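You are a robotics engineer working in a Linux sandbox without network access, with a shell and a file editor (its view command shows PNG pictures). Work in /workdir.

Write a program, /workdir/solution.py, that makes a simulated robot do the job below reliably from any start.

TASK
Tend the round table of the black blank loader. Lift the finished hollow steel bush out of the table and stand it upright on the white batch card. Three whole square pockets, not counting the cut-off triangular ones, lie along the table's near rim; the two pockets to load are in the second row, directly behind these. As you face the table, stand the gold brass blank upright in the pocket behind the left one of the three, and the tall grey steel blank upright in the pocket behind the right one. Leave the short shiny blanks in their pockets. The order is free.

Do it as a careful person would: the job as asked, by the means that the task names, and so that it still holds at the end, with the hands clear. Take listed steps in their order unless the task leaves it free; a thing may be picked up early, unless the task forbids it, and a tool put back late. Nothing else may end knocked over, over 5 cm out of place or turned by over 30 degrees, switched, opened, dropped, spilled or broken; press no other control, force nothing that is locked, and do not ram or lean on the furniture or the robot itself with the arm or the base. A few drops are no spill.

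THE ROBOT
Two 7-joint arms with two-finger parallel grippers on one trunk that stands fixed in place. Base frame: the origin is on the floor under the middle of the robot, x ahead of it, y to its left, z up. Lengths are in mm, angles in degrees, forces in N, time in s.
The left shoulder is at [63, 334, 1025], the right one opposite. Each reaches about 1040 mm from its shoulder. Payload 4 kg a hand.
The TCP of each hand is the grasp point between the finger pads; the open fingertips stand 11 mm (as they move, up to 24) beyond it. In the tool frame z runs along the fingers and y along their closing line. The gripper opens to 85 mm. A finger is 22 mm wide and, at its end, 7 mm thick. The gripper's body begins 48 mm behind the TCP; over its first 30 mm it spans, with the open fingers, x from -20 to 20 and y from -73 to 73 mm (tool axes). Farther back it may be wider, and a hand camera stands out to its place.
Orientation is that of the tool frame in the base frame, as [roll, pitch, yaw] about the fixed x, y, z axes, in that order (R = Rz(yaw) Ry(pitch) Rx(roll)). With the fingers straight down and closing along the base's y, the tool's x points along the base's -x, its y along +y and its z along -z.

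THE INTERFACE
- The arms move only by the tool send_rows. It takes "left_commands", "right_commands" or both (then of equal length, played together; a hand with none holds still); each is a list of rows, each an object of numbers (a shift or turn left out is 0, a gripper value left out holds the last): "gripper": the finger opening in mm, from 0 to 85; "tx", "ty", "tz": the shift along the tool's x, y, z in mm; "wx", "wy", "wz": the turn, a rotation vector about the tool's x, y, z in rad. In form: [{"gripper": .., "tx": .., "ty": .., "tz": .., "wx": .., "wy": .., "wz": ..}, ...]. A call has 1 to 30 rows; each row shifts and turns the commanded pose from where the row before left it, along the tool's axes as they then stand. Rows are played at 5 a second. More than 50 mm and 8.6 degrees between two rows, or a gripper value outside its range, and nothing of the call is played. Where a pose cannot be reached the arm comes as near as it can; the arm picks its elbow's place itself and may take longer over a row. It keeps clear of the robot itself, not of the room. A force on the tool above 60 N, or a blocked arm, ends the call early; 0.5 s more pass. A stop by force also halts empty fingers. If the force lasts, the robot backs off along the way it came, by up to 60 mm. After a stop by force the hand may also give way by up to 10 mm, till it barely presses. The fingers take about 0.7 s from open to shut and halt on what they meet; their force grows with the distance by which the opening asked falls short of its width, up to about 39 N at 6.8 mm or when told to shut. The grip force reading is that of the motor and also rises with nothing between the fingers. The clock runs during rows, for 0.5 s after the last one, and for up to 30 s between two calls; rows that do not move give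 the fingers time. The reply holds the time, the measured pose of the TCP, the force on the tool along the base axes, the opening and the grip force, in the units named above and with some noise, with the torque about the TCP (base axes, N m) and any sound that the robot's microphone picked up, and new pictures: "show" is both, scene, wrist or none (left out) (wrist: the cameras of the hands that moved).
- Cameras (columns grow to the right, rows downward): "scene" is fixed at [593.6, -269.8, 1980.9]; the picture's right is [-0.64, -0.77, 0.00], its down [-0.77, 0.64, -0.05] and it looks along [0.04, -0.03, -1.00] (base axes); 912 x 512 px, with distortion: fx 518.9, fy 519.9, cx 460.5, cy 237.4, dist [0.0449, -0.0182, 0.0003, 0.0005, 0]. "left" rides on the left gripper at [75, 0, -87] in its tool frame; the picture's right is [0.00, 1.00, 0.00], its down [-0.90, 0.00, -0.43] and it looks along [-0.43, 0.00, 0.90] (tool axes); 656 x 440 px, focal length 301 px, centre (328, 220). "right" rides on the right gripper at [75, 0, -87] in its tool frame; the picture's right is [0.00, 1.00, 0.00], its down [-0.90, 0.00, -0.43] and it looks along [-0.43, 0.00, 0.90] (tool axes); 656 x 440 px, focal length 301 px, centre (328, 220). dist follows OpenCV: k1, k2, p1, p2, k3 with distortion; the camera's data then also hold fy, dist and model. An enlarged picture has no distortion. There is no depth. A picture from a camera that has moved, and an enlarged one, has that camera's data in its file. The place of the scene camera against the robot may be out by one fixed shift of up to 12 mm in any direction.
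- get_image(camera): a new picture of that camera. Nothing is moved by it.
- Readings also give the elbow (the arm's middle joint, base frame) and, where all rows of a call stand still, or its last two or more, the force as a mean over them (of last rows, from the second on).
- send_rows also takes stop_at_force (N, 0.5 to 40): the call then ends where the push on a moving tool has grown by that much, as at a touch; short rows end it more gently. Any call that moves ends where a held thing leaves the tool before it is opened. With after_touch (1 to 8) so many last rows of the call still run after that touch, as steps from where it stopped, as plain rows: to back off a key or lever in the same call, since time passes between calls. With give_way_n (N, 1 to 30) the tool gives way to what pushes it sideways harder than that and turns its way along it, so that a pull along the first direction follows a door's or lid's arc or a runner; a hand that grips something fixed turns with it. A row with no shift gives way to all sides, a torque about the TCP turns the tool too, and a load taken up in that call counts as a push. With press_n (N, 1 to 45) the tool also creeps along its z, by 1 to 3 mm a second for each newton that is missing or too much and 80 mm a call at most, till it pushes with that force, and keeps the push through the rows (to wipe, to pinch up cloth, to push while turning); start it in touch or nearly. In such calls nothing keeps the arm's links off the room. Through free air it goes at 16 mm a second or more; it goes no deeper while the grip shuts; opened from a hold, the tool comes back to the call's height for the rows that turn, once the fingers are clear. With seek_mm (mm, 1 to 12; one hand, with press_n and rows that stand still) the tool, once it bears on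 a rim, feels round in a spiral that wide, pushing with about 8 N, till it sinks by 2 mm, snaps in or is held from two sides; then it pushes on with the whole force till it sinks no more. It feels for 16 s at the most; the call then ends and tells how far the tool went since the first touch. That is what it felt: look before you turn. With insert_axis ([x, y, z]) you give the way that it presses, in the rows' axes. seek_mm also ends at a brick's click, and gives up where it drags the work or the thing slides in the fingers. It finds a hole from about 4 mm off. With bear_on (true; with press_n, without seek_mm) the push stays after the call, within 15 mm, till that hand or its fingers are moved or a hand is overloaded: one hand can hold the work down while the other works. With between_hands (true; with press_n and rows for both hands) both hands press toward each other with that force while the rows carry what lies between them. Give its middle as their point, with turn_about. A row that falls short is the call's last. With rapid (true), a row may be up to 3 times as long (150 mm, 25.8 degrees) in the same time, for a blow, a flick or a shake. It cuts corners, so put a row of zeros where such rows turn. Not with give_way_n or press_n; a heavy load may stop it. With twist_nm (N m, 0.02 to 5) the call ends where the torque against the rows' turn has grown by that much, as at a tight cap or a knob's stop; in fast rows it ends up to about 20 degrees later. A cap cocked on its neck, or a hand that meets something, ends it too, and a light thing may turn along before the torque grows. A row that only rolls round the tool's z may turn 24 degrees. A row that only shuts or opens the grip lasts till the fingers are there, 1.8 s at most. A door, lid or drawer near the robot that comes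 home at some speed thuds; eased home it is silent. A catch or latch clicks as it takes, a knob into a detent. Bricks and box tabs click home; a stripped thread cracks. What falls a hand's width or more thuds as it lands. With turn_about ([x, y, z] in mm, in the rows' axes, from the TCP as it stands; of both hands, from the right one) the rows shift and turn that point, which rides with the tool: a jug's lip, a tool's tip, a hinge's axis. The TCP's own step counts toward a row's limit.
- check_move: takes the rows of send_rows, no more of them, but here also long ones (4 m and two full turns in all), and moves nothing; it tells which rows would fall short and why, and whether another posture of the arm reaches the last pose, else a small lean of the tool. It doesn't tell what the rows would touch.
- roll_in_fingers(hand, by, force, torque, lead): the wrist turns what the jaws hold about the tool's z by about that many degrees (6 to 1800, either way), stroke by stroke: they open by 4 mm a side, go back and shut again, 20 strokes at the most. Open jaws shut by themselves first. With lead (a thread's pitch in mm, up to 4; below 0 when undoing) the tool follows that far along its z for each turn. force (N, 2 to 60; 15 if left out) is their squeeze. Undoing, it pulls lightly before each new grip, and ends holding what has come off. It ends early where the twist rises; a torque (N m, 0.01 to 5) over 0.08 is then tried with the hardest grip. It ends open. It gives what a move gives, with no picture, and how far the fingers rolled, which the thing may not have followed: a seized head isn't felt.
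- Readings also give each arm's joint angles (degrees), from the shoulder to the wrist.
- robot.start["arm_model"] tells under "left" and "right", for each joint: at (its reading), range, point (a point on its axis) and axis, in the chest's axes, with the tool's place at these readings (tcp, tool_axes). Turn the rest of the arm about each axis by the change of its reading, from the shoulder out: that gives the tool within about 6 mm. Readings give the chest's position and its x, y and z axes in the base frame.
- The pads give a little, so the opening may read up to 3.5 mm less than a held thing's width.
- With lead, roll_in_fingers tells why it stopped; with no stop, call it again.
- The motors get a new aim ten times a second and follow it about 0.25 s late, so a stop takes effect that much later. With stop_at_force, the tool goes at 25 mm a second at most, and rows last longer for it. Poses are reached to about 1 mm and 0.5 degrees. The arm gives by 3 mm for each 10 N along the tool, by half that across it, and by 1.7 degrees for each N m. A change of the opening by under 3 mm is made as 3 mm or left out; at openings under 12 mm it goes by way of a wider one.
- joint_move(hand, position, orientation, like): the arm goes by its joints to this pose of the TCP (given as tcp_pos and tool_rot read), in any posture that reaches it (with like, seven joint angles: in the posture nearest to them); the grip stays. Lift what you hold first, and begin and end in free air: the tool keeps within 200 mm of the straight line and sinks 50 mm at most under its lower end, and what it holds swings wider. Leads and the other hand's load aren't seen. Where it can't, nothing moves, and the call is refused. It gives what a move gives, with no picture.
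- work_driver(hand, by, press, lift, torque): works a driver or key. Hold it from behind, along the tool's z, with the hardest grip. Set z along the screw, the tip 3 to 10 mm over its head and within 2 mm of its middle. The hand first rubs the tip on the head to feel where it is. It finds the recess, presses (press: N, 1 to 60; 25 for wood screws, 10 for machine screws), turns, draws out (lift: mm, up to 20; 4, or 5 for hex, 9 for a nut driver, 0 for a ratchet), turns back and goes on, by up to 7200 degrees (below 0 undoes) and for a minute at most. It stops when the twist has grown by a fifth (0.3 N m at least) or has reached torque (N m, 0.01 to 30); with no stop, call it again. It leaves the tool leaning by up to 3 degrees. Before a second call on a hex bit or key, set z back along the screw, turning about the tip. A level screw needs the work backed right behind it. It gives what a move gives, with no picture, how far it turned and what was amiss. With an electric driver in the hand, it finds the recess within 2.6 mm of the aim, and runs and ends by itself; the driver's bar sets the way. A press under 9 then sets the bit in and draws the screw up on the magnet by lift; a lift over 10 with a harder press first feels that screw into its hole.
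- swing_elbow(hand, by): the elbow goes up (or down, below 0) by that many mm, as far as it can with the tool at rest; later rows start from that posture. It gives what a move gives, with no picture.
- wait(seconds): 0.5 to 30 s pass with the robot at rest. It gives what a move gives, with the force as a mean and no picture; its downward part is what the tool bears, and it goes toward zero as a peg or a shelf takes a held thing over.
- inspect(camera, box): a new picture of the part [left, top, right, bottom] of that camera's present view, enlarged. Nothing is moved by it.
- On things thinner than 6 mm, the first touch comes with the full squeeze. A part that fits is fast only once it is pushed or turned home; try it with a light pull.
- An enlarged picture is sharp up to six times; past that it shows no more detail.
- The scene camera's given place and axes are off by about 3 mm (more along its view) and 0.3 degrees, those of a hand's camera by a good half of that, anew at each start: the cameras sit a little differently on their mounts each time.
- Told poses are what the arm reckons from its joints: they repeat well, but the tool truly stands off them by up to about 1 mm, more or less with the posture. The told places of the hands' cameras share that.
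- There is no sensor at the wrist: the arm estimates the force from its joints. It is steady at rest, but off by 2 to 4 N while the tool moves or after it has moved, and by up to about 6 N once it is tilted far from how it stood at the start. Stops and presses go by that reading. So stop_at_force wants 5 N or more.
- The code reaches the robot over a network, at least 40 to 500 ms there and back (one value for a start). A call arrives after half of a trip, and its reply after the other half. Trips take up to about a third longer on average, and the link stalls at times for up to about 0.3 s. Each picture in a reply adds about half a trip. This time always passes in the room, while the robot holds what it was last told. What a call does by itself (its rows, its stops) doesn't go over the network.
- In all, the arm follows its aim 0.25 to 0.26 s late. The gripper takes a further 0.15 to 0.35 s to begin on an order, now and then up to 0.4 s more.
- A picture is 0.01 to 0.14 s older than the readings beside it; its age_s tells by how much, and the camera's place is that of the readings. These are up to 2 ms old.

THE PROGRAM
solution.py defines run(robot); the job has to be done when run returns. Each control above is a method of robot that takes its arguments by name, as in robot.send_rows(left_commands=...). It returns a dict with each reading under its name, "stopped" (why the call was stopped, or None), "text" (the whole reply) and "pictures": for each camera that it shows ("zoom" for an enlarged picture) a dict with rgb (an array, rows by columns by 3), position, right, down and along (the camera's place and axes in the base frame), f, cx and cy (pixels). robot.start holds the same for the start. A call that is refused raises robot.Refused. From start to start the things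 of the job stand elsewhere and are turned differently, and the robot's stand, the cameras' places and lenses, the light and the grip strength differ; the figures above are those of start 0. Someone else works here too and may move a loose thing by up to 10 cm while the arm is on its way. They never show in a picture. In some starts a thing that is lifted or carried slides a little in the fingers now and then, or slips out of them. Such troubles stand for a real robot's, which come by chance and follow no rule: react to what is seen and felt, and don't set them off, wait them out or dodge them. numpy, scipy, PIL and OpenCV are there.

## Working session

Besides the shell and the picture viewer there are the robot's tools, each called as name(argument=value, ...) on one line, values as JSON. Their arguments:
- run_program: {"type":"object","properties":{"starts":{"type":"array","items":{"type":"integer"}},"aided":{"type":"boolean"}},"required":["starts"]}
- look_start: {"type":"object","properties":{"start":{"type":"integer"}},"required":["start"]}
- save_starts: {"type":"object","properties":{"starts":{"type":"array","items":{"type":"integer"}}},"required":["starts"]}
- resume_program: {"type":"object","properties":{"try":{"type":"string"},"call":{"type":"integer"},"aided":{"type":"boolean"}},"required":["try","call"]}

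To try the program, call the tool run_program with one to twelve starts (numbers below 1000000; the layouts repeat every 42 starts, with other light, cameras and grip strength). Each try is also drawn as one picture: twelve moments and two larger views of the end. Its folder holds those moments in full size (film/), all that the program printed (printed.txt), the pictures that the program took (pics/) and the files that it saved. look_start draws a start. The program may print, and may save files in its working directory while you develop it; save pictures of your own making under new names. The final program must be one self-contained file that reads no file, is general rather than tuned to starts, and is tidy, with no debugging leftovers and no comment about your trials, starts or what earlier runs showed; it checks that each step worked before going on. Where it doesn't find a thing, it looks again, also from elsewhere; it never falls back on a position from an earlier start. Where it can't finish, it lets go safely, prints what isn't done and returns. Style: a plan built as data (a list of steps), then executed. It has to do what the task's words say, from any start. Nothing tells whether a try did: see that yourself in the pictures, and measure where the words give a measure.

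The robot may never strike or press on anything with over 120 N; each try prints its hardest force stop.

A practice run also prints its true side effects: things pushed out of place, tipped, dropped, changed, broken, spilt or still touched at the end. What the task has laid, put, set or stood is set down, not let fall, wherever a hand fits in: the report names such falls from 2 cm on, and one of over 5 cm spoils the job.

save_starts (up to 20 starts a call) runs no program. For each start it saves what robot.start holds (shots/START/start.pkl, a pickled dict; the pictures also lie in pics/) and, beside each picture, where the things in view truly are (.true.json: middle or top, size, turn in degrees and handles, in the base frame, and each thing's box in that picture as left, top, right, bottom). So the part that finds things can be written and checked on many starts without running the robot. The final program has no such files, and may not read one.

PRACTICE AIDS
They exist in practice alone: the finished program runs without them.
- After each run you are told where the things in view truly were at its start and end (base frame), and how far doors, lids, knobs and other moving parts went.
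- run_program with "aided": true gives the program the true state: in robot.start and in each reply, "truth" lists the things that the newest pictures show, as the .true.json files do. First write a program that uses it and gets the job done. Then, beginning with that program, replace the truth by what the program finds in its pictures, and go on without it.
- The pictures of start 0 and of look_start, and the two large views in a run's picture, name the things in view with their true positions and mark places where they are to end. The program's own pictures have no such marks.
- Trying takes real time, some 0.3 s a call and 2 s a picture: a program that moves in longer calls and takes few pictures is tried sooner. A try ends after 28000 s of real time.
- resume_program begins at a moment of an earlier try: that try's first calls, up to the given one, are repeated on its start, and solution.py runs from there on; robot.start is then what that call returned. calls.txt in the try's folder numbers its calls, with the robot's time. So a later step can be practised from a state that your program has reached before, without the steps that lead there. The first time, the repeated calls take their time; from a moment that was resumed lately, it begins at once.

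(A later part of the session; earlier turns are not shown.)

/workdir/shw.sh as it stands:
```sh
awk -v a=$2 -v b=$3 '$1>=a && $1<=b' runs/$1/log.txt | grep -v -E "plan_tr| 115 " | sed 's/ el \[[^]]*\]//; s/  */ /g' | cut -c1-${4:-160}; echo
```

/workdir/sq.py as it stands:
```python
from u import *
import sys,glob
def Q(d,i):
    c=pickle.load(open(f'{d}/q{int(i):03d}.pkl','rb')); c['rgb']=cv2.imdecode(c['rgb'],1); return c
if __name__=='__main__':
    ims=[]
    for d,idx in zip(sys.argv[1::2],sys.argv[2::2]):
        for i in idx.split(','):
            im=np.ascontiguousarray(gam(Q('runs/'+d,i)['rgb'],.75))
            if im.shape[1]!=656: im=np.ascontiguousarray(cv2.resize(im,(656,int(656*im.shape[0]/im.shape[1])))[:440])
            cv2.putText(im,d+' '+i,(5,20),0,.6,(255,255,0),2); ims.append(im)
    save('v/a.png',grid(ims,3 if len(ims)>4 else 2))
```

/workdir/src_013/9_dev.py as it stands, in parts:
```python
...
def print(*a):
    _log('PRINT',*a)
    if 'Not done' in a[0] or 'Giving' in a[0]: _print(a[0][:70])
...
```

run_program(starts=[95,96,97,98,99,100,101,102,103,104,105,106], aided=true)

```text
start 95: the program ran to its end; ended at 405 s after 241 calls; force stops 0; side effects: none; picture: runs/015_start95/film.png
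truly, at the start (base frame, mm): turned bush middle [789.0, -215.0, 932.0], turned 0.0 degrees; batch card middle [672.0, 185.0, 821.0], turned 105.0 degrees; steel blank middle [630.0, 347.0, 850.0], turned 43.0 degrees; second loading pocket top [807.0, -402.0, 916.0], turned -180.0 degrees; brass blank middle [620.0, 430.0, 860.0], turned 0.0 degrees; first loading pocket top [807.0, -218.0, 916.0], turned -180.0 degrees
truly, at the end (base frame, mm): turned bush middle [672.0, 186.0, 842.0], turned -37.0 degrees; batch card middle [672.0, 185.0, 821.0], turned 105.0 degrees; steel blank middle [799.0, -401.0, 945.0], turned 54.0 degrees; second loading pocket top [807.0, -402.0, 916.0], turned -180.0 degrees; brass blank middle [797.0, -219.0, 955.0], turned -11.0 degrees; first loading pocket top [807.0, -218.0, 916.0], turned -180.0 degrees

start 96: the program ran to its end; ended at 357 s after 232 calls; force stops 0; side effects: none; picture: runs/015_start96/film.png
truly, at the start (base frame, mm): turned bush middle [739.0, -265.0, 932.0], turned 0.0 degrees; batch card middle [560.0, 151.0, 821.0], turned -2.0 degrees; steel blank middle [583.0, 275.0, 850.0], turned -36.0 degrees; second loading pocket top [757.0, -452.0, 916.0], turned -180.0 degrees; brass blank middle [568.0, 430.0, 860.0], turned -75.0 degrees; first loading pocket top [757.0, -268.0, 916.0], turned -180.0 degrees
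truly, at the end (base frame, mm): turned bush middle [558.0, 147.0, 842.0], turned 5.0 degrees; batch card middle [560.0, 151.0, 821.0], turned -2.0 degrees; steel blank middle [750.0, -453.0, 945.0], turned -101.0 degrees; second loading pocket top [757.0, -452.0, 916.0], turned -180.0 degrees; brass blank middle [749.0, -271.0, 955.0], turned -80.0 degrees; first loading pocket top [757.0, -268.0, 916.0], turned -180.0 degrees

start 97: the program ran to its end; ended at 328 s after 220 calls; force stops 0; side effects: none; picture: runs/015_start97/film.png
truly, at the start (base frame, mm): turned bush middle [739.0, -265.0, 932.0], turned 0.0 degrees; batch card middle [569.0, -4.0, 821.0], turned 90.0 degrees; steel blank middle [576.0, 177.0, 850.0], turned -120.0 degrees; second loading pocket top [757.0, -452.0, 916.0], turned -180.0 degrees; brass blank middle [556.0, 259.0, 860.0], turned 173.0 degrees; first loading pocket top [757.0, -268.0, 916.0], turned -180.0 degrees
truly, at the end (base frame, mm): turned bush middle [571.0, -5.0, 842.0], turned -10.0 degrees; batch card middle [569.0, -4.0, 821.0], turned 90.0 degrees; steel blank middle [749.0, -449.0, 945.0], turned 175.0 degrees; second loading pocket top [757.0, -452.0, 916.0], turned -180.0 degrees; brass blank middle [746.0, -267.0, 955.0], turned 163.0 degrees; first loading pocket top [757.0, -268.0, 916.0], turned -180.0 degrees

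start 98: the program ran to its end; ended at 352 s after 244 calls; force stops 0; side effects: none; picture: runs/015_start98/film.png
truly, at the start (base frame, mm): turned bush middle [789.0, -265.0, 932.0], turned 0.0 degrees; batch card middle [625.0, 127.0, 821.0], turned -171.0 degrees; steel blank middle [619.0, 287.0, 850.0], turned -178.0 degrees; second loading pocket top [807.0, -452.0, 916.0], turned -180.0 degrees; brass blank middle [601.0, 376.0, 860.0], turned 57.0 degrees; first loading pocket top [807.0, -268.0, 916.0], turned -180.0 degrees
truly, at the end (base frame, mm): turned bush middle [626.0, 127.0, 842.0], turned 24.0 degrees; batch card middle [625.0, 127.0, 821.0], turned -171.0 degrees; steel blank middle [798.0, -451.0, 945.0], turned 137.0 degrees; second loading pocket top [807.0, -452.0, 916.0], turned -180.0 degrees; brass blank middle [796.0, -268.0, 955.0], turned 53.0 degrees; first loading pocket top [807.0, -268.0, 916.0], turned -180.0 degrees

start 99: the program ran to its end; ended at 350 s after 222 calls; force stops 0; side effects: none; picture: runs/015_start99/film.png
truly, at the start (base frame, mm): turned bush middle [739.0, -315.0, 932.0], turned 0.0 degrees; batch card middle [619.0, 74.0, 821.0], turned 147.0 degrees; steel blank middle [559.0, 199.0, 850.0], turned -138.0 degrees; second loading pocket top [757.0, -502.0, 916.0], turned -180.0 degrees; brass blank middle [570.0, 296.0, 860.0], turned 0.0 degrees; first loading pocket top [757.0, -318.0, 916.0], turned -180.0 degrees
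truly, at the end (base frame, mm): turned bush middle [620.0, 75.0, 842.0], turned -5.0 degrees; batch card middle [619.0, 74.0, 821.0], turned 147.0 degrees; steel blank middle [751.0, -505.0, 946.0], turned 176.0 degrees; second loading pocket top [757.0, -502.0, 916.0], turned -180.0 degrees; brass blank middle [744.0, -319.0, 954.0], turned -16.0 degrees; first loading pocket top [757.0, -318.0, 916.0], turned -180.0 degrees

start 100: the program ran to its end; ended at 573 s after 325 calls; force stops 0; side effects: none; picture: runs/015_start100/film.png
truly, at the start (base frame, mm): turned bush middle [789.0, -215.0, 932.0], turned 0.0 degrees; batch card middle [652.0, 175.0, 821.0], turned 6.0 degrees; steel blank middle [645.0, 367.0, 850.0], turned 90.0 degrees; second loading pocket top [807.0, -402.0, 916.0], turned -180.0 degrees; brass blank middle [638.0, 434.0, 860.0], turned -62.0 degrees; first loading pocket top [807.0, -218.0, 916.0], turned -180.0 degrees
truly, at the end (base frame, mm): turned bush middle [653.0, 175.0, 842.0], turned 7.0 degrees; batch card middle [652.0, 175.0, 821.0], turned 6.0 degrees; steel blank middle [799.0, -402.0, 945.0], turned 29.0 degrees; second loading pocket top [807.0, -402.0, 916.0], turned -180.0 degrees; brass blank middle [796.0, -219.0, 955.0], turned -92.0 degrees; first loading pocket top [807.0, -218.0, 916.0], turned -180.0 degrees

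start 101: the program ran to its end; ended at 690 s after 371 calls; force stops 0; side effects: none; picture: runs/015_start101/film.png
truly, at the start (base frame, mm): turned bush middle [789.0, -215.0, 932.0], turned 0.0 degrees; batch card middle [663.0, 198.0, 821.0], turned -66.0 degrees; steel blank middle [638.0, 321.0, 850.0], turned 170.0 degrees; second loading pocket top [807.0, -402.0, 916.0], turned -180.0 degrees; brass blank middle [634.0, 404.0, 860.0], turned 102.0 degrees; first loading pocket top [807.0, -218.0, 916.0], turned -180.0 degrees
truly, at the end (base frame, mm): turned bush middle [665.0, 201.0, 842.0], turned 3.0 degrees; batch card middle [663.0, 198.0, 821.0], turned -66.0 degrees; steel blank middle [800.0, -399.0, 946.0], turned 157.0 degrees; second loading pocket top [807.0, -402.0, 916.0], turned -180.0 degrees; brass blank middle [799.0, -215.0, 956.0], turned 92.0 degrees; first loading pocket top [807.0, -218.0, 916.0], turned -180.0 degrees

start 102: the program ran to its end; ended at 434 s after 284 calls; force stops 0; side effects: none; picture: runs/015_start102/film.png
truly, at the start (base frame, mm): turned bush middle [739.0, -165.0, 932.0], turned 0.0 degrees; batch card middle [597.0, 230.0, 821.0], turned 38.0 degrees; steel blank middle [563.0, 355.0, 850.0], turned 9.0 degrees; second loading pocket top [757.0, -352.0, 916.0], turned -180.0 degrees; brass blank middle [582.0, 468.0, 860.0], turned 119.0 degrees; first loading pocket top [757.0, -168.0, 916.0], turned -180.0 degrees
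truly, at the end (base frame, mm): turned bush middle [596.0, 224.0, 842.0], turned 39.0 degrees; batch card middle [597.0, 230.0, 821.0], turned 38.0 degrees; steel blank middle [746.0, -350.0, 944.0], turned -66.0 degrees; second loading pocket top [757.0, -352.0, 916.0], turned -180.0 degrees; brass blank middle [749.0, -165.0, 956.0], turned 87.0 degrees; first loading pocket top [757.0, -168.0, 916.0], turned -180.0 degrees

start 103: the program ran to its end; ended at 486 s after 273 calls; force stops 0; side effects: none; picture: runs/015_start103/film.png
truly, at the start (base frame, mm): turned bush middle [789.0, -265.0, 932.0], turned 0.0 degrees; batch card middle [619.0, -7.0, 821.0], turned 90.0 degrees; steel blank middle [619.0, 172.0, 850.0], turned 128.0 degrees; second loading pocket top [807.0, -452.0, 916.0], turned -180.0 degrees; brass blank middle [604.0, 284.0, 860.0], turned -134.0 degrees; first loading pocket top [807.0, -268.0, 916.0], turned -180.0 degrees
truly, at the end (base frame, mm): turned bush middle [618.0, 10.0, 842.0], turned 16.0 degrees; batch card middle [619.0, -7.0, 821.0], turned 90.0 degrees; steel blank middle [799.0, -452.0, 945.0], turned 98.0 degrees; second loading pocket top [807.0, -452.0, 916.0], turned -180.0 degrees; brass blank middle [796.0, -268.0, 955.0], turned -137.0 degrees; first loading pocket top [807.0, -268.0, 916.0], turned -180.0 degrees

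start 104: the program ran to its end; ended at 398 s after 241 calls; force stops 0; side effects: none; picture: runs/015_start104/film.png
truly, at the start (base frame, mm): turned bush middle [739.0, -265.0, 932.0], turned 0.0 degrees; batch card middle [569.0, 28.0, 821.0], turned 89.0 degrees; steel blank middle [577.0, 195.0, 850.0], turned 96.0 degrees; second loading pocket top [757.0, -452.0, 916.0], turned -180.0 degrees; brass blank middle [596.0, 278.0, 860.0], turned -117.0 degrees; first loading pocket top [757.0, -268.0, 916.0], turned -180.0 degrees
truly, at the end (base frame, mm): turned bush middle [572.0, 31.0, 842.0], turned 20.0 degrees; batch card middle [569.0, 28.0, 821.0], turned 89.0 degrees; steel blank middle [750.0, -452.0, 945.0], turned 41.0 degrees; second loading pocket top [757.0, -452.0, 916.0], turned -180.0 degrees; brass blank middle [747.0, -267.0, 955.0], turned -123.0 degrees; first loading pocket top [757.0, -268.0, 916.0], turned -180.0 degrees

start 105: the program ran to its end; ended at 328 s after 220 calls; force stops 0; side effects: none; picture: runs/015_start105/film.png
truly, at the start (base frame, mm): turned bush middle [789.0, -265.0, 932.0], turned 0.0 degrees; batch card middle [620.0, 114.0, 821.0], turned 90.0 degrees; steel blank middle [615.0, 205.0, 850.0], turned -105.0 degrees; second loading pocket top [807.0, -452.0, 916.0], turned -180.0 degrees; brass blank middle [602.0, 337.0, 860.0], turned -70.0 degrees; first loading pocket top [807.0, -268.0, 916.0], turned -180.0 degrees
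truly, at the end (base frame, mm): turned bush middle [618.0, 109.0, 842.0], turned 21.0 degrees; batch card middle [620.0, 114.0, 821.0], turned 90.0 degrees; steel blank middle [800.0, -451.0, 945.0], turned -134.0 degrees; second loading pocket top [807.0, -452.0, 916.0], turned -180.0 degrees; brass blank middle [795.0, -268.0, 955.0], turned -76.0 degrees; first loading pocket top [807.0, -268.0, 916.0], turned -180.0 degrees

start 106: the program ran to its end; ended at 405 s after 260 calls; force stops 0; side effects: none; picture: runs/015_start106/film.png
truly, at the start (base frame, mm): turned bush middle [739.0, -265.0, 932.0], turned 0.0 degrees; batch card middle [570.0, 46.0, 821.0], turned 90.0 degrees; steel blank middle [588.0, 223.0, 850.0], turned 25.0 degrees; second loading pocket top [757.0, -452.0, 916.0], turned -180.0 degrees; brass blank middle [588.0, 294.0, 860.0], turned -82.0 degrees; first loading pocket top [757.0, -268.0, 916.0], turned -180.0 degrees
truly, at the end (base frame, mm): turned bush middle [569.0, 41.0, 842.0], turned 37.0 degrees; batch card middle [570.0, 46.0, 821.0], turned 90.0 degrees; steel blank middle [747.0, -451.0, 945.0], turned -32.0 degrees; second loading pocket top [757.0, -452.0, 916.0], turned -180.0 degrees; brass blank middle [745.0, -267.0, 954.0], turned -92.0 degrees; first loading pocket top [757.0, -268.0, 916.0], turned -180.0 degrees
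```

```bash
cd /workdir; python lg.py runs/015_* | cut -c1-170 | grep -v swings
```

```text
== runs/015_start100
  42.6 CHOSE steel blank left up [-160.5 679.8 -96. ] [-203. 225. -96.] 7.8
 106.9 CHOSE steel blank right up [-202.6 224.6 -96. ] [ 0. -92. 0.] 8.7
 176.5  held pic 34 0.96 d [-1.8 -0.1 -5. ] ang 0.5 #88 at [-47.5 -90.1  59.5] [-2.1  0.5 -4. ] tilt 16/15
 192.0 CHOSE bush right up [-14.7 95.7 -4. ] [-203. -325. -96.] 10.1
 255.4 CHOSE brass blank left up [-166. 746.6 -96. ] [ 0. 92. 0.] 10.0
 300.6  held pic 71 0.69 d [-8.6 -0.6 -8.9] ang 0.5 #171 at [-206.8  387.3  -42.2] [ -4.6   0.7 -12.1] tilt 0/0
 307.6 CHOSE brass blank right up [-208. 387.7 -96. ] [ 0. 92. 0.] 5.2
 345.8 PRINT brass blank to the left pocket: the brass blank is not where it was
 376.1 CHOSE brass blank right up [-208. 386.7 -96. ] [ 0. 92. 0.] 5.2
 403.6  held pic 83 0.79 d [ -0.3  -0.1 -12.1] ang 0.2 #215 at [-216.3  384.4  -41.1] [ -0.7   1.8 -11.4] tilt 0/0
 410.9 CHOSE brass blank right up [-210.5 386.6 -96. ] [ 0. 92. 0.] 5.2
 443.7  held pic 96 0.75 d [-0.1 -0.3 -5.1] ang 0.0 #243 at [-96.5 126.8  45.7] [-0.1  0.4 -4.3] tilt 15/15
 461.6 CHOSE bush right up [-204. -324.6 -96. ] [-152. 486.2 -94. ] 9.6
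 502.9  held pic 116 0.78 d [ 0.2  0.2 -8.3] ang 1.0 #285 at [-206.   433.8  -56.9] [ 0.4  0.8 -7.4] tilt 2/0
 510.0 CHOSE bush right up [-200.6 435.6 -96. ] [-151.6 486.6 -94. ] 1.7
   steel blank [ -0.2 -92. 30.1] 15 brass blank [-0.5 91. 40.5] 15 bush [ 1. 0. 21.] 0
== runs/015_start101
  54.2 CHOSE steel blank right up [-171.3 629. -96. ] [ 0. -92. 0.] 11.5
 114.1  held pic 17 0.95 d [  8.6   0.8 -11.6] ang 0.5 #46 at [-207.6  258.5  -38.8] [  7.    0.9 -12.7] tilt 0/1
 122.1 CHOSE steel blank right up [-197.4 267.7 -96. ] [ 0. -92. 0.] 8.2
 182.1 PRINT steel blank to the right pocket: the steel blank is not where it was
 196.6 CHOSE bush right up [-13.4 95.1 -3.6] [-203. -325. -96.] 10.0
 237.2  held pic 46 0.91 d [-9.1 -0.1 -8.6] ang 0.0 #115 at [-97.  123.9  46.9] [-10.2  -0.7  -8.1] tilt 16/15
 258.9 CHOSE bush right up [ 1.1 94. 0.3] [-203. -325. -96.] 9.1
 282.0  held pic 60 0.92 d [-2.6  0.2 -9.9] ang 0.0 #144 at [-81.6 106.   51.9] [-4.2 -0.8 -8.9] tilt 15/15
 300.3 CHOSE bush right up [ 0.1 94.1 0. ] [-203. -325. -96.] 9.1
 353.6  #190 [-207.5 -303.1  -41.2] az -35 ln 56 F [ 2.1 -1.1  4. ] STOP  the held thing left the tool; the 
 358.0 PRINT bush to the ledge: the bush slipped out of the fingers
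 430.8 CHOSE brass blank left up [-175. 722.8 -96. ] [ 0. 92. 0.] 9.6
 453.9 CHOSE brass blank left up [-174.6 711.1 -96. ] [ 0. 92. 0.] 9.6
 520.1 CHOSE bush right up [-213.2 -284.6 -96. ] [-146. 509.5 -94. ] 9.7
 550.6 MOVED turned bush [-213. -284. -76.] [-216. -337. -76.] 0 -27.0
 554.9 CHOSE bush right up [-216.8 -337.8 -96. ] [-146. 509.5 -94. ] 9.9
 573.4  held pic 122 0.92 d [  0.2   0.6 -11.3] ang 0.0 #300 at [-208.7 -165.7  -56.4] [ -1.4   0.5 -10.9] tilt 0/0
 580.9 CHOSE bush right up [-203.2 -162.5 -96. ] [-146. 509.5 -94. ] 8.9
 597.0  held pic 130 0.97 d [ -2.1  -0.3 -10.9] ang 0.0 #317 at [-208.3  -75.4  -56.3] [ -3.5  -0.3 -11. ] tilt 0/0
 604.6 CHOSE bush right up [-206.1 -71.9 -96. ] [-146. 509.5 -94. ] 8.1
   steel blank [ 1. -89. 30.8] 15 brass blank [ 2.6 95. 40.7] 15 bush [ 2. 3. 21.] 0
== runs/015_start102
  41.6 CHOSE steel blank right up [-201. 610. -96.] [ 0. -92. 0.] 13.1
 122.0 CHOSE bush right up [-16.2 91.5 -4.3] [-203. -325. -96.] 14.0
 177.8 CHOSE brass blank left up [-180.2 722.8 -96. ] [ 0. 92. 0.] 9.9
 213.9  held pic 54 0.85 d [ -4.2   0.5 -12.1] ang 0.0 #131 at [-209.1  648.1  -42.1] [ -7.6   0.  -12.2] tilt 0/0
 220.1 CHOSE brass blank left up [-208.7 645.3 -96. ] [ 0. 92. 0.] 9.6
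 275.3 CHOSE bush right up [-204.7 -321.2 -96. ] [-166.2 485.1 -94. ] 13.4
 295.5 MOVED turned bush [-206. -317. -76.] [-167. -234. -76.] 0 -47.0
 299.3 CHOSE bush right up [-168.4 -238.6 -96. ] [-166.2 485.1 -94. ] 12.8
 317.8  held pic 88 0.98 d [-10.3  -0.3 -10.5] ang 0.0 #209 at [-210.1    9.2  -56.9] [-14.8   0.4 -10.4] tilt 0/0
 324.4 CHOSE bush right up [-212. 5. -96.] [-165.9 475.4 -94. ] 10.4
 328.6 FORCED fell short
 329.9 FORCED fell short
 330.9 FORCED fell short
 330.9 PRINT bush to the card: the right arm did not get where it was sent
 330.9 CHOSE bush right up [-212. 5. -96.] [-165.9 475.4 -94. ] 10.4
 365.7  held pic 98 0.93 d [  2.   -1.4 -11.5] ang 0.0 #236 at [-212.5  265.2  -55.7] [ -3.8   0.6 -11.6] tilt 0/0
 372.1 CHOSE bush right up [-204. 267.3 -96. ] [-163.2 484.4 -94. ] 4.2
   steel blank [ -3.4 -90. 29.9] 15 brass blank [ 2.6 95. 40.7] 15 bush [-1. -6. 21.] 0
== runs/015_start103
  54.5 CHOSE steel blank right up [-188.6 530.2 -96. ] [ 0. -92. 0.] 8.6
  94.3  held pic 11 0.95 d [  2.1  -0.2 -13.8] ang 1.0 #36 at [-208.6  444.8  -38.2] [  2.1  -0.2 -14.3] tilt 0/1
  96.6 FORCED fell short
 103.3 FORCED fell short
 103.3 CHOSE steel blank right up [-202.4 449.4 -96. ] [ 0. -92. 0.] 8.2
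 127.9  held pic 20 0.81 d [  3.5   0.2 -10. ] ang 0.8 #55 at [-209.3  387.8  -40.3] [  3.   -0.  -10.2] tilt 0/0
 135.9 CHOSE steel blank right up [-200.8 393.7 -96. ] [ 0. -92. 0.] 8.2
 205.1 CHOSE bush right up [-13. 95.6 -3.5] [-203. -325. -96.] 9.6
 273.8 CHOSE brass blank right up [-203.3 645.1 -96. ] [ 0. 92. 0.] 6.7
 355.9 CHOSE bush right up [-202. -325.1 -96. ] [-188. 370. -94.] 9.2
 365.1 MOVED turned bush [-203. -325. -76.] [-207. -387. -76.] 0 -29.0
 370.2 CHOSE bush right up [-206.5 -386.6 -96. ] [-188. 370. -94.] 9.2
 386.9  held pic 94 0.96 d [ -2.6  -0.1 -11.3] ang 0.0 #217 at [-207.5 -294.6  -53.9] [ -3.9  -0.1 -11.6] tilt 0/0
 395.1 CHOSE bush right up [-204.2 -296.5 -96. ] [-188. 370. -94.] 9.4
   steel blank [ -0.2 -92. 30.1] 15 brass blank [-0.5 92. 40.5] 15 bush [-1. 17. 21.] 0
== runs/015_start104
  52.6 CHOSE steel blank right up [-178.9 554.8 -96. ] [ 0. -92. 0.] 13.1
  95.7  held pic 14 0.85 d [-1.1  0.7 -5.3] ang 0.5 #41 at [-209.4  383.   -42.8] [-0.5  1.6 -4.7] tilt 0/0
 104.0  held pic 18 0.95 d [ -0.8  -0.8 -13.9] ang 0.5 #49 at [-209.   282.2  -34.2] [ -0.7  -0.3 -13. ] tilt 0/0
 110.9 CHOSE steel blank right up [-202.6 282.8 -96. ] [ 0. -92. 0.] 13.3
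 163.3 CHOSE bush right up [-12.3 96.4 -3.3] [-203. -325. -96.] 14.6
 232.0 CHOSE brass blank right up [-162.3 639.8 -96. ] [ 0. 92. 0.] 9.0
 245.4 FORCED fell short
 311.5 CHOSE bush right up [-202.1 -324.2 -96. ] [-186.1 390.2 -94. ] 13.3
   steel blank [ 0.7 -92. 29.8] 15 brass blank [ 0.4 93. 40.3] 15 bush [ 3. 3. 21.] 0
== runs/015_start105
  41.5 CHOSE steel blank right up [-194.3 561.9 -96. ] [ 0. -92. 0.] 8.9
 120.1 CHOSE bush right up [-13.6 94. -3.6] [-203. -325. -96.] 9.6
 174.2 CHOSE brass blank right up [-206.1 694.5 -96. ] [ 0. 92. 0.] 7.8
 243.9 CHOSE bush right up [-202.3 -325.1 -96. ] [-188.8 469.4 -94. ] 8.9
   steel blank [ 0.7 -91. 29.8] 15 brass blank [-1.5 92. 40.8] 15 bush [-2. -5. 21.] 0
== runs/015_start106
  51.4 CHOSE steel blank right up [-170.6 580. -96. ] [ 0. -92. 0.] 13.8
 113.6  held pic 22 0.96 d [-1.3 -0.2 -5. ] ang 0.5 #58 at [-209.6   10.5  -42. ] [-0.9  0.3 -4.5] tilt 0/0
 144.2 CHOSE bush right up [-14.1 93.6 -3.8] [-203. -325. -96.] 14.5
 183.1  held pic 45 0.95 d [  9.9  -0.1 -11.2] ang 0.0 #108 at [-208.3   44.6  -41.1] [  8.9   1.1 -11.4] tilt 0/0
 190.3 CHOSE bush right up [-196.7 53.5 -96. ] [-203. -325. -96.] 12.4
 231.1 CHOSE brass blank right up [-170. 652.1 -96. ] [ 0. 92. 0.] 9.1
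 301.7 CHOSE bush right up [-203.8 -323.6 -96. ] [-187.6 398.9 -94. ] 13.4
 321.9  held pic 89 0.96 d [ -2.2   0.1 -10.3] ang 0.0 #208 at [-210.5 -149.2  -55.3] [ -2.6   0.7 -10.2] tilt 0/0
 328.8 CHOSE bush right up [-206.3 -146.7 -96. ] [-187.6 398.9 -94. ] 13.1
   steel blank [ -2.2 -91. 30.6] 15 brass blank [-1.8 93. 39.8] 15 bush [-1. -5. 21.] 0
== runs/015_start95
  41.4 CHOSE steel blank right up [-175.9 656.3 -96. ] [ 0. -92. 0.] 12.7
  67.5 MOVED steel blank [-177. 657. -66.] [-191. 589. -60.] 30 44.0
  67.5 FORCED fell short
  69.4 MOVED steel blank [-191. 589. -60.] [-198. 568. -66.] 0 45.0
  69.4 FORCED fell short
  69.4 PRINT steel blank to the right pocket: on the way to the steel blank: the arm fell short
  69.4 CHOSE steel blank right up [-175.5 656.3 -96. ] [ 0. -92. 0.] 12.7
  76.6 PRINT steel blank to the right pocket: the steel blank is not where it was
 111.1 CHOSE steel blank right up [-198.2 565.6 -96. ] [ 0. -92. 0.] 9.5
 163.2 CHOSE steel blank right up [-201.7 43.7 -96. ] [ 0. -92. 0.] 8.4
 206.5 CHOSE bush right up [-12.1 95.2 -3.2] [-203. -325. -96.] 10.1
 242.6  #138 [-207.5  -37.8  -42.3] az -30 ln 56 F [0.2 0.4 0.2] STOP  the held thing left the tool; the 
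 246.0 PRINT bush to the ledge: the bush slipped out of the fingers
 266.0 CHOSE brass blank left up [-184.8 741.7 -96. ] [ 0. 92. 0.] 9.9
 331.2 CHOSE bush left up [-216. -19.7 -96. ] [-135.5 497.9 -94. ] 6.7
   steel blank [ -0.2 -91. 30.1] 15 brass blank [ 0.4 91. 40.3] 15 bush [ 0. 1. 21.] 0
== runs/015_start96
  39.7 CHOSE steel blank right up [-175.2 632.8 -96. ] [ 0. -92. 0.] 14.1
 120.9 CHOSE bush right up [-12.4 95.7 -3.3] [-203. -325. -96.] 14.6
 179.0 CHOSE brass blank left up [-187.2 789.9 -96. ] [ 0. 92. 0.] 11.8
 258.2 CHOSE bush right up [-202.3 -325.9 -96. ] [-198.5 507.6 -94. ] 12.3
   steel blank [ 0.7 -93. 29.8] 15 brass blank [ 2.4 89. 39.7] 15 bush [-2. -4. 21.] 0
== runs/015_start97
  42.0 CHOSE steel blank right up [-180. 534.9 -96. ] [ 0. -92. 0.] 12.9
 119.1 CHOSE bush right up [-13.7 93.5 -3.7] [-203. -325. -96.] 14.2
 176.8 CHOSE brass blank right up [-201.7 617. -96. ] [ 0. 92. 0.] 8.6
 240.6 CHOSE bush right up [-203.2 -323.3 -96. ] [-186.5 352.8 -94. ] 13.6
 248.4 MOVED turned bush [-203. -322. -76.] [-152. -286. -76.] 0 -44.0
 252.7 CHOSE bush right up [-152.5 -288.7 -96. ] [-186.5 352.8 -94. ] 13.8
   steel blank [ -0.2 -89. 30.1] 15 brass blank [-0.5 93. 40.5] 15 bush [ 2. -1. 21.] 0
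== runs/015_start98
  41.8 CHOSE steel blank right up [-188.2 645.9 -96. ] [ 0. -92. 0.] 9.7
 106.9  held pic 23 0.94 d [-3.   0.4 -8. ] ang 1.0 #59 at [-102.1  -58.9   48. ] [-3.6 -0.4 -9.4] tilt 15/15
 122.5 CHOSE bush right up [-13.8 93.2 -3.7] [-203. -325. -96.] 9.7
 136.9  held pic 34 0.95 d [-6.5 -0.  -3.1] ang 0.0 #83 at [-17.5  92.9  44.3] [-6.6 -0.1 -3.4] tilt 15/15
 150.4 CHOSE bush right up [-0.7 91.9 -0.2] [-203. -325. -96.] 9.0
 193.4  held pic 57 0.94 d [  0.5   0.3 -11.2] ang 0.2 #131 at [-207.4 -322.4  -41.2] [ -0.3  -0.5 -11.3] tilt 0/0
 200.1 CHOSE brass blank right up [-207.5 732.9 -96. ] [ 0. 92. 0.] 10.2
 267.9 CHOSE bush right up [-202.2 -324.8 -96. ] [-181.6 486.2 -94. ] 9.2
   steel blank [ -1.2 -91. 30.3] 15 brass blank [-0.5 92. 40.5] 15 bush [ 1. 0. 21.] 0
== runs/015_start99
  49.0 CHOSE steel blank right up [-195.8 612. -96. ] [ 0. -92. 0.] 12.7
 133.3 CHOSE bush right up [-11.9 96.7 -3.2] [-203. -325. -96.] 13.9
 190.5 CHOSE brass blank right up [-184.5 709.7 -96. ] [ 0. 92. 0.] 9.6
 258.7 CHOSE bush right up [-202.5 -326.4 -96. ] [-135.9 487.4 -94. ] 12.3
   steel blank [ 2. -95. 30.5] 15 brass blank [-2.7 91. 40.1] 15 bush [ 1. 1. 21.] 0
```

```bash
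cd /workdir && awk '$1>=55 && $1<=80' runs/015_start95/log.txt | grep -v plan_tr | sed 's/  */ /g' | cut -c1-220; echo; sh shw.sh 015_start100 305 378 200
```

```text
 55.3 #16 r join 0 [-207.2 -40.4 104.1] az -0 ln 60 g 85.3 F [-0.6 0.5 -1.3] q [ -6 13 -2 133 7 -26 -4] el [ 95 -12 409] 
 58.7 #17 r send 10 [-219.1 253.9 63.1] az 18 ln 62 g 85.3 F [-1.6 -0.6 -0.5] q [ 32 26 -3 126 -27 -36 15] el [157 96 379] 
 61.3 #18 r send 10 [-231.7 549.5 21.6] az 36 ln 62 g 85.3 F [-1.6 -0.2 -1.1] q [ 54 45 -1 95 -38 -26 28] el [182 240 296] 
 63.0 #19 r send 2 [-233.1 608.9 16. ] az 40 ln 63 g 85.3 F [-1.9 0. -0.4] q [ 56 50 0 85 -41 -22 31] el [185 266 271] 
 64.9 #20 r send 1 [-234.8 609.2 14.3] az 40 ln 63 g 60.5 F [-1.9 0. 0. ] q [ 56 50 -1 86 -41 -23 31] el [185 267 270] 
 64.9 find_upright pic 4 brass blank 115 0.79 [-185. 740.7 -56. ] ax [0. 0. 1.] err [-0. 1.5 0. ] (0.5s)
 64.9 find_upright pic 4 steel blank 15 0.85 [-175.5 656.3 -66. ] ax [0. 0. 1.] err [-0.3 0.1 0. ] (0.3s)
 67.5 MOVED steel blank [-177. 657. -66.] [-191. 589. -60.] 30 44.0
 67.5 #22 r send 5 [-208.7 630.7 -21.9] az 40 ln 64 g 60.5 F [-2.2 -0.1 10.1] q [ 55 57 -1 78 -39 -23 30] el [206 290 229] 
 67.5 FORCED fell short
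 69.4 MOVED steel blank [-191. 589. -60.] [-198. 568. -66.] 0 45.0
 69.4 #23 r send 6 [-233.4 607. 0.5] az 40 ln 62 g 60.5 F [-0.6 -0.4 -0.7] q [ 55 51 -1 86 -39 -23 30] el [192 268 264] 
 69.4 FORCED fell short
 69.4 PRINT steel blank to the right pocket: on the way to the steel blank: the arm fell short
 69.4 CHOSE steel blank right up [-175.5 656.3 -96. ] [ 0. -92. 0.] 12.7
 74.1 #24 r send 1 [-230.8 609.6 15. ] az 40 ln 63 g 60.5 F [-2.3 -1.5 -1.3] q [ 56 50 0 85 -40 -21 31] el [186 267 270] 
 74.1 find_upright pic 5 brass blank 115 0.78 [-184.3 741.4 -56. ] ax [0. 0. 1.] err [0.7 2.2 0. ] (0.4s)
 74.1 find_upright pic 5 steel blank 15 0.18 [-161.9 640.3 -66. ] ax [0. 0. 1.] err [34.4 73.2 0. ] (0.2s)
 74.1 find_upright pic 5 steel blank 130 0.37 [-153.2 727.7 -66. ] ax [0. 0. 1.] err [ 42.8 160.5 0. ] (0.8s)
 76.6 #26 r send 2 [-230.8 609.7 15.1] az 40 ln 63 g 60.5 F [-2.4 -1. -1. ] q [ 56 50 0 85 -40 -22 31] el [186 267 270] 
 76.6 PRINT steel blank to the right pocket: the steel blank is not where it was
 79.4 #27 r send 10 [-294.4 345.3 122.6] az 25 ln 58 g 60.5 F [-1.8 -1.4 -1.3] q [ 59 16 11 120 -61 -21 42] el [ 64 99 404] 

 305.1 #175 l send 1 [-208.1 387.3 -42.5] az -40 ln 63 g 50.2 F [-0.4 1.1 -1.5] q [ -2 47 -21 128 20 -50 13] HELDERR [ 4.3 1.5 -3. ] tilt 0/0 
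 307.6 #176 l send 9 [-259.8 430.8 27. ] az -40 ln 62 g 50.2 F [ 0.6 -0.4 -1.1] q [-12 32 -25 137 28 -44 6] 
 307.6 find_card pic 73 0.43 [-154.6 487.4] err [-2.9 -0.2 1. ] (0.1s)
 307.6 find_upright pic 73 brass blank 15 0.79 [-208. 387.7 -56. ] ax [0. 0. 1.] err [-1.8 0.8 0. ] (0.3s)
 307.6 CHOSE brass blank right up [-208. 387.7 -96. ] [ 0. 92. 0.] 5.2
 314.8 #179 l send 6 [-401. 792.9 286. ] az -0 ln 45 g 50.2 F [-0.1 -1.1 -0.7] q [ -70 -17 -12 107 136 -68 -114] 
 327.2 #180 l join 0 [-401.8 794.1 284.8] az -0 ln 45 g 50.2 F [ 0.8 -0.1 0.5] q [ 11 -26 35 109 -6 50 28] 
 331.5 #181 r join 0 [-206.4 -36.8 103.8] az -0 ln 60 g 52.1 F [3. 0.6 1.7] q [ -8 13 -4 132 7 -26 -4] 
 334.4 #182 r send 10 [-253. 249.5 47.2] az 14 ln 57 g 52.1 F [2. 2.9 0.3] q [ 38 24 -2 129 -41 -34 22] 
 336.1 #183 r send 4 [-272.5 364.3 24.5] az 20 ln 56 g 52.1 F [1.8 2.2 1.2] q [ 50 31 -2 119 -53 -33 30] 
 336.1 find_upright pic 74 brass blank 15 0.78 [-208.5 385.1 -56. ] ax [0. 0. 1.] err [-2.2 -1.8 0. ] (0.2s)
 338.6 #185 r send 5 [-246. 369.9 -29.3] az 20 ln 56 g 52.1 F [1. 1.6 1. ] q [ 46 40 -4 117 -44 -38 22] 
 338.6 find_upright pic 75 brass blank 15 0.80 [-208. 385.3 -56. ] ax [0. 0. 1.] err [-1.8 -1.6 0. ] (0.3s)
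 341.9 #187 r send 9 [-213.2 383.2 -52.7] az 20 ln 56 g 52.1 F [1.4 3.1 3.8] q [ 45 45 -3 111 -41 -37 21] 
 341.9 find_upright pic 76 brass blank 15 0.35 [-206.2 386.5 -56. ] ax [0. 0. 1.] err [ 0. -0.4 0. ] (0.2s)
 341.9 find_upright pic 76 brass blank 130 0.32 [-206.1 386.4 -56. ] ax [0. 0. 1.] err [ 0.1 -0.5 0. ] (0.3s)
 345.8 #189 r send 10 [-273.4 364.3 24.8] az 20 ln 56 g 52.1 F [1.3 1.9 1.6] q [ 51 31 -1 120 -52 -34 28] 
 345.8 PRINT brass blank to the left pocket: the brass blank is not where it was
 348.8 #190 r send 10 [-339.8 123. 176.8] az 8 ln 53 g 52.1 F [3. 0.4 2.8] q [ 53 -12 17 132 -111 -26 98] 
 351.0 #191 r send 7 [-386.8 -46.2 283.3] az 0 ln 50 g 52.1 F [2.4 1.6 2.2] q [ 58 -37 26 118 -133 -57 136] 
 353.2 #192 r swin 0 [-386.5 -46.4 282.7] az -0 ln 50 g 52.1 F [1.7 0.4 2.5] q [ 22 -29 15 118 -163 -42 168] 
 362.4 #193 r join 0 [-386.7 -46.2 284. ] az -0 ln 50 g 52.1 F [3.1 0.7 3.1] q [ 0 -27 6 117 -5 40 10] 
 364.8 #194 r send 8 [-199.4 -0.7 160.1] az -1 ln 42 g 52.1 F [2.4 0.7 1.4] q [ 0 8 -3 108 7 22 -8] 
 366.4 #195 r send 1 [-199.4 -0.6 159.7] az -1 ln 42 g 85.1 F [2.3 0.4 1. ] q [ 0 8 -3 108 7 22 -8] 
 366.4 find_card pic 77 0.33 [ -20.8 -351.5] err [ 135.3 -838.4 1. ] (0.3s)
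 366.4 find_upright pic 77 brass blank 330 0.09 [ 59. -39.4 75.9] ax [-0.3 -0. 1. ] err [ 267.5 -424.9 131.9] (0.5s)
 366.4 find_tumbled pic 77 nv1 brass blank 330 0.00 (0.0s)
 370.2 #197 r send 8 [-386.6 -46.4 283.5] az -0 ln 50 g 85.1 F [1. 1.9 0.1] q [ -1 -27 6 117 -5 40 10] 
 371.2 #198 r join 0 [-386.6 -46.3 283.6] az -0 ln 50 g 85.1 F [1.1 2.1 0.2] q [ -2 -27 6 117 -5 40 10] 
 374.6 #199 l send 9 [-271.7 619.9 167.9] az -10 ln 42 g 50.2 F [ 0. -0.9 0.1] q [ 21 -3 23 117 -16 26 24] 
 376.1 #200 l send 1 [-271.7 619.9 168.1] az -10 ln 42 g 84.7 F [ 0. -0.9 0. ] q [ 21 -3 23 117 -16 26 24] 
 376.1 find_card pic 78 0.99 [-153.9 488.1] err [-2.2 0.5 1. ] (0.3s)
 376.1 find_upright pic 78 brass blank 330 0.72 [-208. 386.7 -56. ] ax [0. 0. 1.] err [-1.8 -0.2 0. ] (0.4s)
 376.1 CHOSE brass blank right up [-208. 386.7 -96. ] [ 0. 92. 0.] 5.2
```

```bash
cd /workdir && sh shw.sh 015_start101 172 198 200; grep find_card runs/015_start103/log.txt | sed 's/  */ /g'; sh shw.sh 015_start102 322 345 200
```

```text
 176.1 #84 r send 12 [-16.9 -89.7 42.2] az -13 ln 71 g 39.6 F [ 2. -3.3 1. ] q [ 11 44 17 107 -12 -38 -10] HELDERR [-0.9 -0.7 -0.5] tilt 15/15 STOP : the force on the tool changed by as mu 
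 176.1 find_held pic 35 0.88 d [-0.5 0.1 -1.2] ang 0.2 (0.5s)
 179.4 #86 r send 1 [-17.7 -90.5 41.1] az -13 ln 71 g 60.1 F [ 3.6 -2.8 3.9] q [ 11 44 17 107 -12 -39 -10] HELDERR [-0.1 0.4 0.3] tilt 15/15 
 182.1 #87 r send 9 [-87. -74.8 100.3] az -13 ln 71 g 60.1 F [ 4.2 -3. 1.9] q [ 16 31 19 118 -14 -38 -6] 
 182.1 find_card pic 36 0.00 (0.0s)
 182.1 find_upright pic 36 steel blank 15 0.57 [ -7.2 -89.6 29.1] ax [-0.3 -0. 1. ] err [ 1.1 2.1 -0.9] (0.3s)
 182.1 find_upright pic 36 steel blank 130 0.57 [ -7.1 -89.6 29.1] ax [-0.3 -0. 1. ] err [ 1.1 2.2 -0.9] (0.8s)
 182.1 PRINT steel blank to the right pocket: the steel blank is not where it was
 188.5 #89 r send 10 [-337.1 -57.6 253.2] az -3 ln 53 g 60.1 F [ 2.4 -3.9 2.5] q [-24 -20 -10 122 -27 27 29] 
 189.8 #90 r send 2 [-387.8 -54.6 284.3] az -0 ln 50 g 60.1 F [ 3.8 -2.8 1.7] q [-24 -26 -4 117 -24 43 30] 
 192.7 #91 r join 0 [-388.5 -53.5 284.1] az 0 ln 50 g 60.1 F [ 2.4 -4.8 1.4] q [ -1 -27 6 117 -4 40 10] 
 195.2 #92 r send 8 [-200.1 1. 160.4] az -0 ln 42 g 60.1 F [ 3. -4.1 0.9] q [ 0 8 -4 107 9 23 -11] 
 196.6 #93 r send 1 [-200.7 0.3 160.2] az -0 ln 42 g 84.8 F [ 2.4 -4.2 0.5] q [ 0 8 -4 107 9 23 -11] 
 196.6 find_card pic 37 0.34 [ -23. -348.5] err [ 122.8 -853.7 1. ] (0.3s)
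 196.6 find_upright pic 37 steel blank 330 0.82 [ -7.5 -89.2 29. ] ax [-0.3 -0. 1. ] err [ 0.7 2.6 -1. ] (1.8s)
 196.6 CHOSE bush right up [-13.4 95.1 -3.6] [-203. -325. -96.] 10.0

 32.3 find_card pic 2 0.45 [-187.2 354.2] err [1.1 1.4 1. ] (0.3s)
 46.1 find_card pic 3 0.96 [-188. 349.] err [ 0.3 -3.9 1. ] (0.3s)
 51.1 find_card pic 4 0.16 [-224.8 688.8] err [-36.4 335.9 1. ] (0.1s)
 54.5 find_card pic 5 0.97 [-187.2 350.1] err [ 1.1 -2.8 1. ] (0.3s)
 103.3 find_card pic 13 0.58 [-188. 356.1] err [0.3 3.2 1. ] (0.2s)
 135.9 find_card pic 22 0.60 [-188. 370.] err [ 0.3 17.1 1. ] (0.2s)
 205.1 find_card pic 43 0.00 (0.0s)
 273.8 find_card pic 63 0.32 [-189.5 -287.8] err [ -1.2 -640.6 1. ] (0.3s)
 355.9 find_card pic 86 0.00 (0.0s)
 395.1 find_card pic 96 0.32 [-213.9 -263.8] err [ -25.5 -616.6 1. ] (0.2s)
 428.1 find_card pic 107 0.56 [-186.9 352.8] err [ 1.5 -0.1 1. ] (0.1s)
 431.7 find_card pic 108 0.63 [-188.4 353.5] err [-0. 0.6 1. ] (0.2s)
 434.2 find_card pic 109 0.57 [-188. 353.5] err [0.3 0.6 1. ] (0.2s)
 436.9 find_card pic 110 0.57 [-188. 353.1] err [0.3 0.2 1. ] (0.2s)
 439.5 find_card pic 111 0.38 [-68. 331.8] err [120.3 -21.1 1. ] (0.1s)
 442.0 find_card pic 112 0.40 [-70.2 327.6] err [118.1 -25.3 1. ] (0.1s)
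 450.4 find_card pic 114 0.77 [-187.2 352.8] err [ 1.1 -0.1 1. ] (0.1s)
 473.3 find_card pic 115 0.45 [-188.4 353.1] err [-0. 0.2 1. ] (0.2s)
 481.2 find_card pic 116 0.96 [-187.2 349. ] err [ 1.1 -3.9 1. ] (0.2s)
 322.0 #213 r send 1 [-209.8 8.5 -57.2] az 45 ln 63 g 52.4 F [-0.3 1.1 1.1] q [-29 47 -10 131 66 -55 2] HELDERR [-4.8 0.6 0.4] tilt 0/0 
 324.4 #214 r send 9 [-257.5 -39. 11.2] az 45 ln 63 g 52.4 F [0.3 1.6 1.3] q [-40 34 -9 135 84 -56 -12] 
 324.4 find_card pic 90 0.95 [-165.9 475.4] err [ -0.1 -12.4 1. ] (0.3s)
 324.4 find_upright pic 90 bush 15 0.85 [-212. 5. -76.] ax [0. 0. 1.] err [2.3 0.5 0. ] (0.3s)
 324.4 CHOSE bush right up [-212. 5. -96.] [-165.9 475.4 -94. ] 10.4
 328.6 #216 r send 10 [-262.4 -16.1 110. ] az 24 ln 63 g 52.4 F [ 0.5 1.4 -0.1] q [-37 7 -22 145 54 -42 -24] 
 328.6 FORCED fell short
 329.9 #217 r send 10 [-262.3 -16.2 111.1] az 23 ln 63 g 52.4 F [ 0.3 2. -0.6] q [-49 8 -36 145 51 -39 -21] 
 329.9 FORCED fell short
 330.9 #218 r send 10 [-261.8 -15.1 110.9] az 23 ln 63 g 52.4 F [ 0.1 1.8 -0.4] q [-53 8 -42 145 48 -38 -19] 
 330.9 FORCED fell short
 330.9 PRINT bush to the card: the right arm did not get where it was sent
 330.9 CHOSE bush right up [-212. 5. -96.] [-165.9 475.4 -94. ] 10.4
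 334.4 #219 r send 7 [-340.7 -102.9 283.9] az 0 ln 50 g 52.4 F [ 0. 1. -0.4] q [ -76 -33 -23 116 124 -67 -118] 
 343.3 #220 r join 0 [-340.2 -103.1 284.3] az 0 ln 50 g 52.4 F [ 0.5 1.1 -0.6] q [ 0 -27 6 117 -3 40 8] 
```

```bash
cd /workdir && python sq.py 015_start100 75,76 && cat sc.py
```

```text
import sys,re,numpy as np,collections
T=collections.defaultdict(list);F=collections.defaultdict(list)
for d in sys.argv[1:]:
    for l in open(d+'/log.txt'):
        m=re.search(r'find_(?:upright|part) pic (\d+) (\w+)\D* r?(\d+) (\S+) \[.*err \[(.*)\]',l)
        if m and 'LY' not in l:
            e=np.linalg.norm([float(x) for x in m.group(5).split()])
            (T if e<6 else F if e>25 else collections.defaultdict(list))[m.group(2)].append((float(m.group(4)),d[5:],int(m.group(1)),int(m.group(3))))
for k in T:
    s=np.array([x[0] for x in T[k]]); print(k,len(s),'pct',np.percentile(s,[2,10,25,50,90]).round(2),'low',sorted(set(T[k]))[:8]); print('   false',sorted(set(F[k]))[::-1][:5])
```

View /workdir/v/a.png

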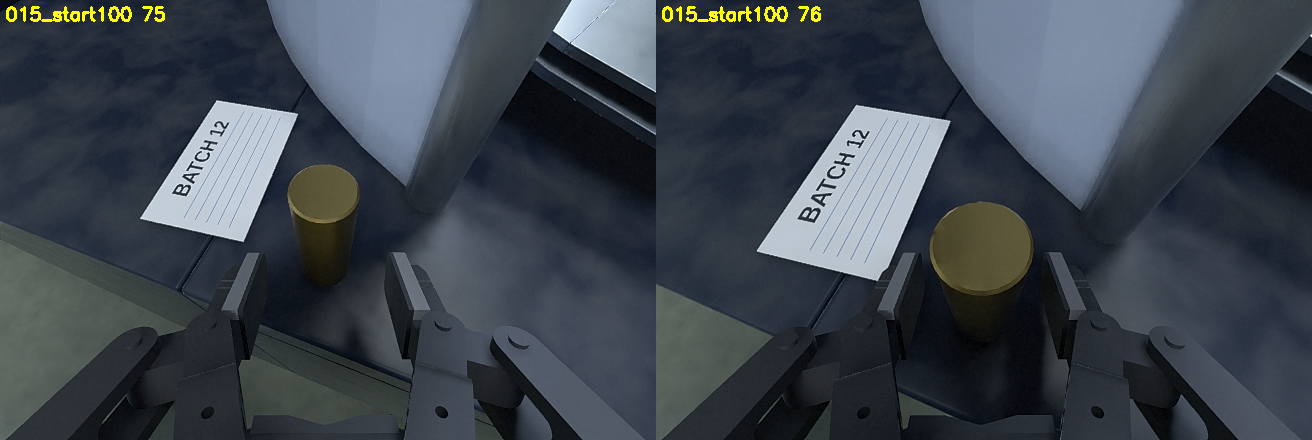

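```bash
cd /workdir && cat > sc2.py <<'E'
import sys,re,numpy as np,collections
T=collections.defaultdict(list);F=collections.defaultdict(list)
for d in sys.argv[1:]:
    for l in open(d+'/log.txt'):
        m=re.search(r'find_upright pic (\d+) (\w+)\D* 15 (\S+) \[.*err \[(.*)\]',l)
        if m:
            e=np.linalg.norm([float(x) for x in m.group(4).split()])
            (T if e<7 else F if e>12 else collections.defaultdict(list))[m.group(2)].append((float(m.group(3)),d[5:],int(m.group(1)),round(e)))
for k in T:
    s=np.array([x[0] for x in T[k]]); print(k,len(s),'pct',np.percentile(s,[2,10,25,50,90]).round(2),'low',sorted(set(T[k]))[:10]); print('   false',len(F[k]),sorted(set(F[k]))[::-1][:10])
E
python sc2.py runs/013_* runs/014_* runs/015_*
```

```text
steel 258 pct [0.68 0.76 0.8  0.83 0.86] low [(0.57, '015_start101', 36, 3), (0.62, '013_start5', 17, 4), (0.62, '014_start87', 35, 1), (0.64, '013_start5', 24, 4), (0.66, '015_start105', 28, 1), (0.68, '013_start5', 15, 4), (0.69, '013_start5', 14, 3), (0.69, '013_start5', 21, 4), (0.7, '013_start5', 16, 4), (0.7, '014_start90', 35, 2)]
   false 4 [(0.23, '014_start12', 5, 54), (0.2, '014_start93', 5, 115), (0.18, '015_start95', 5, 81), (0.15, '014_start87', 7, 88)]
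bush 426 pct [0.64 0.71 0.78 0.83 0.88] low [(0.13, '013_start0', 93, 3), (0.15, '015_start103', 115, 5), (0.41, '015_start97', 91, 3), (0.56, '013_start28', 74, 3), (0.57, '015_start99', 90, 2), (0.6, '014_start92', 116, 2), (0.62, '013_start8', 132, 2), (0.64, '013_start4', 112, 3), (0.64, '014_start12', 123, 2), (0.64, '015_start100', 119, 4)]
   false 12 [(0.31, '013_start12', 282, 13), (0.3, '013_start12', 205, 13), (0.27, '013_start12', 363, 14), (0.25, '013_start12', 286, 13), (0.2, '013_start6', 78, 110), (0.19, '014_start89', 109, 44), (0.16, '015_start101', 115, 54), (0.15, '015_start102', 80, 90), (0.11, '015_start103', 88, 51), (0.09, '015_start97', 72, 43)]
brass 265 pct [0.58 0.74 0.78 0.8  0.84] low [(0.35, '015_start100', 76, 0), (0.45, '013_start12', 130, 4), (0.48, '014_start87', 58, 1), (0.56, '013_start6', 54, 3), (0.56, '015_start100', 81, 2), (0.58, '015_start100', 88, 1), (0.59, '013_start8', 73, 3), (0.61, '013_start4', 53, 2), (0.66, '015_start99', 50, 2), (0.67, '014_start85', 50, 1)]
   false 0 []
```

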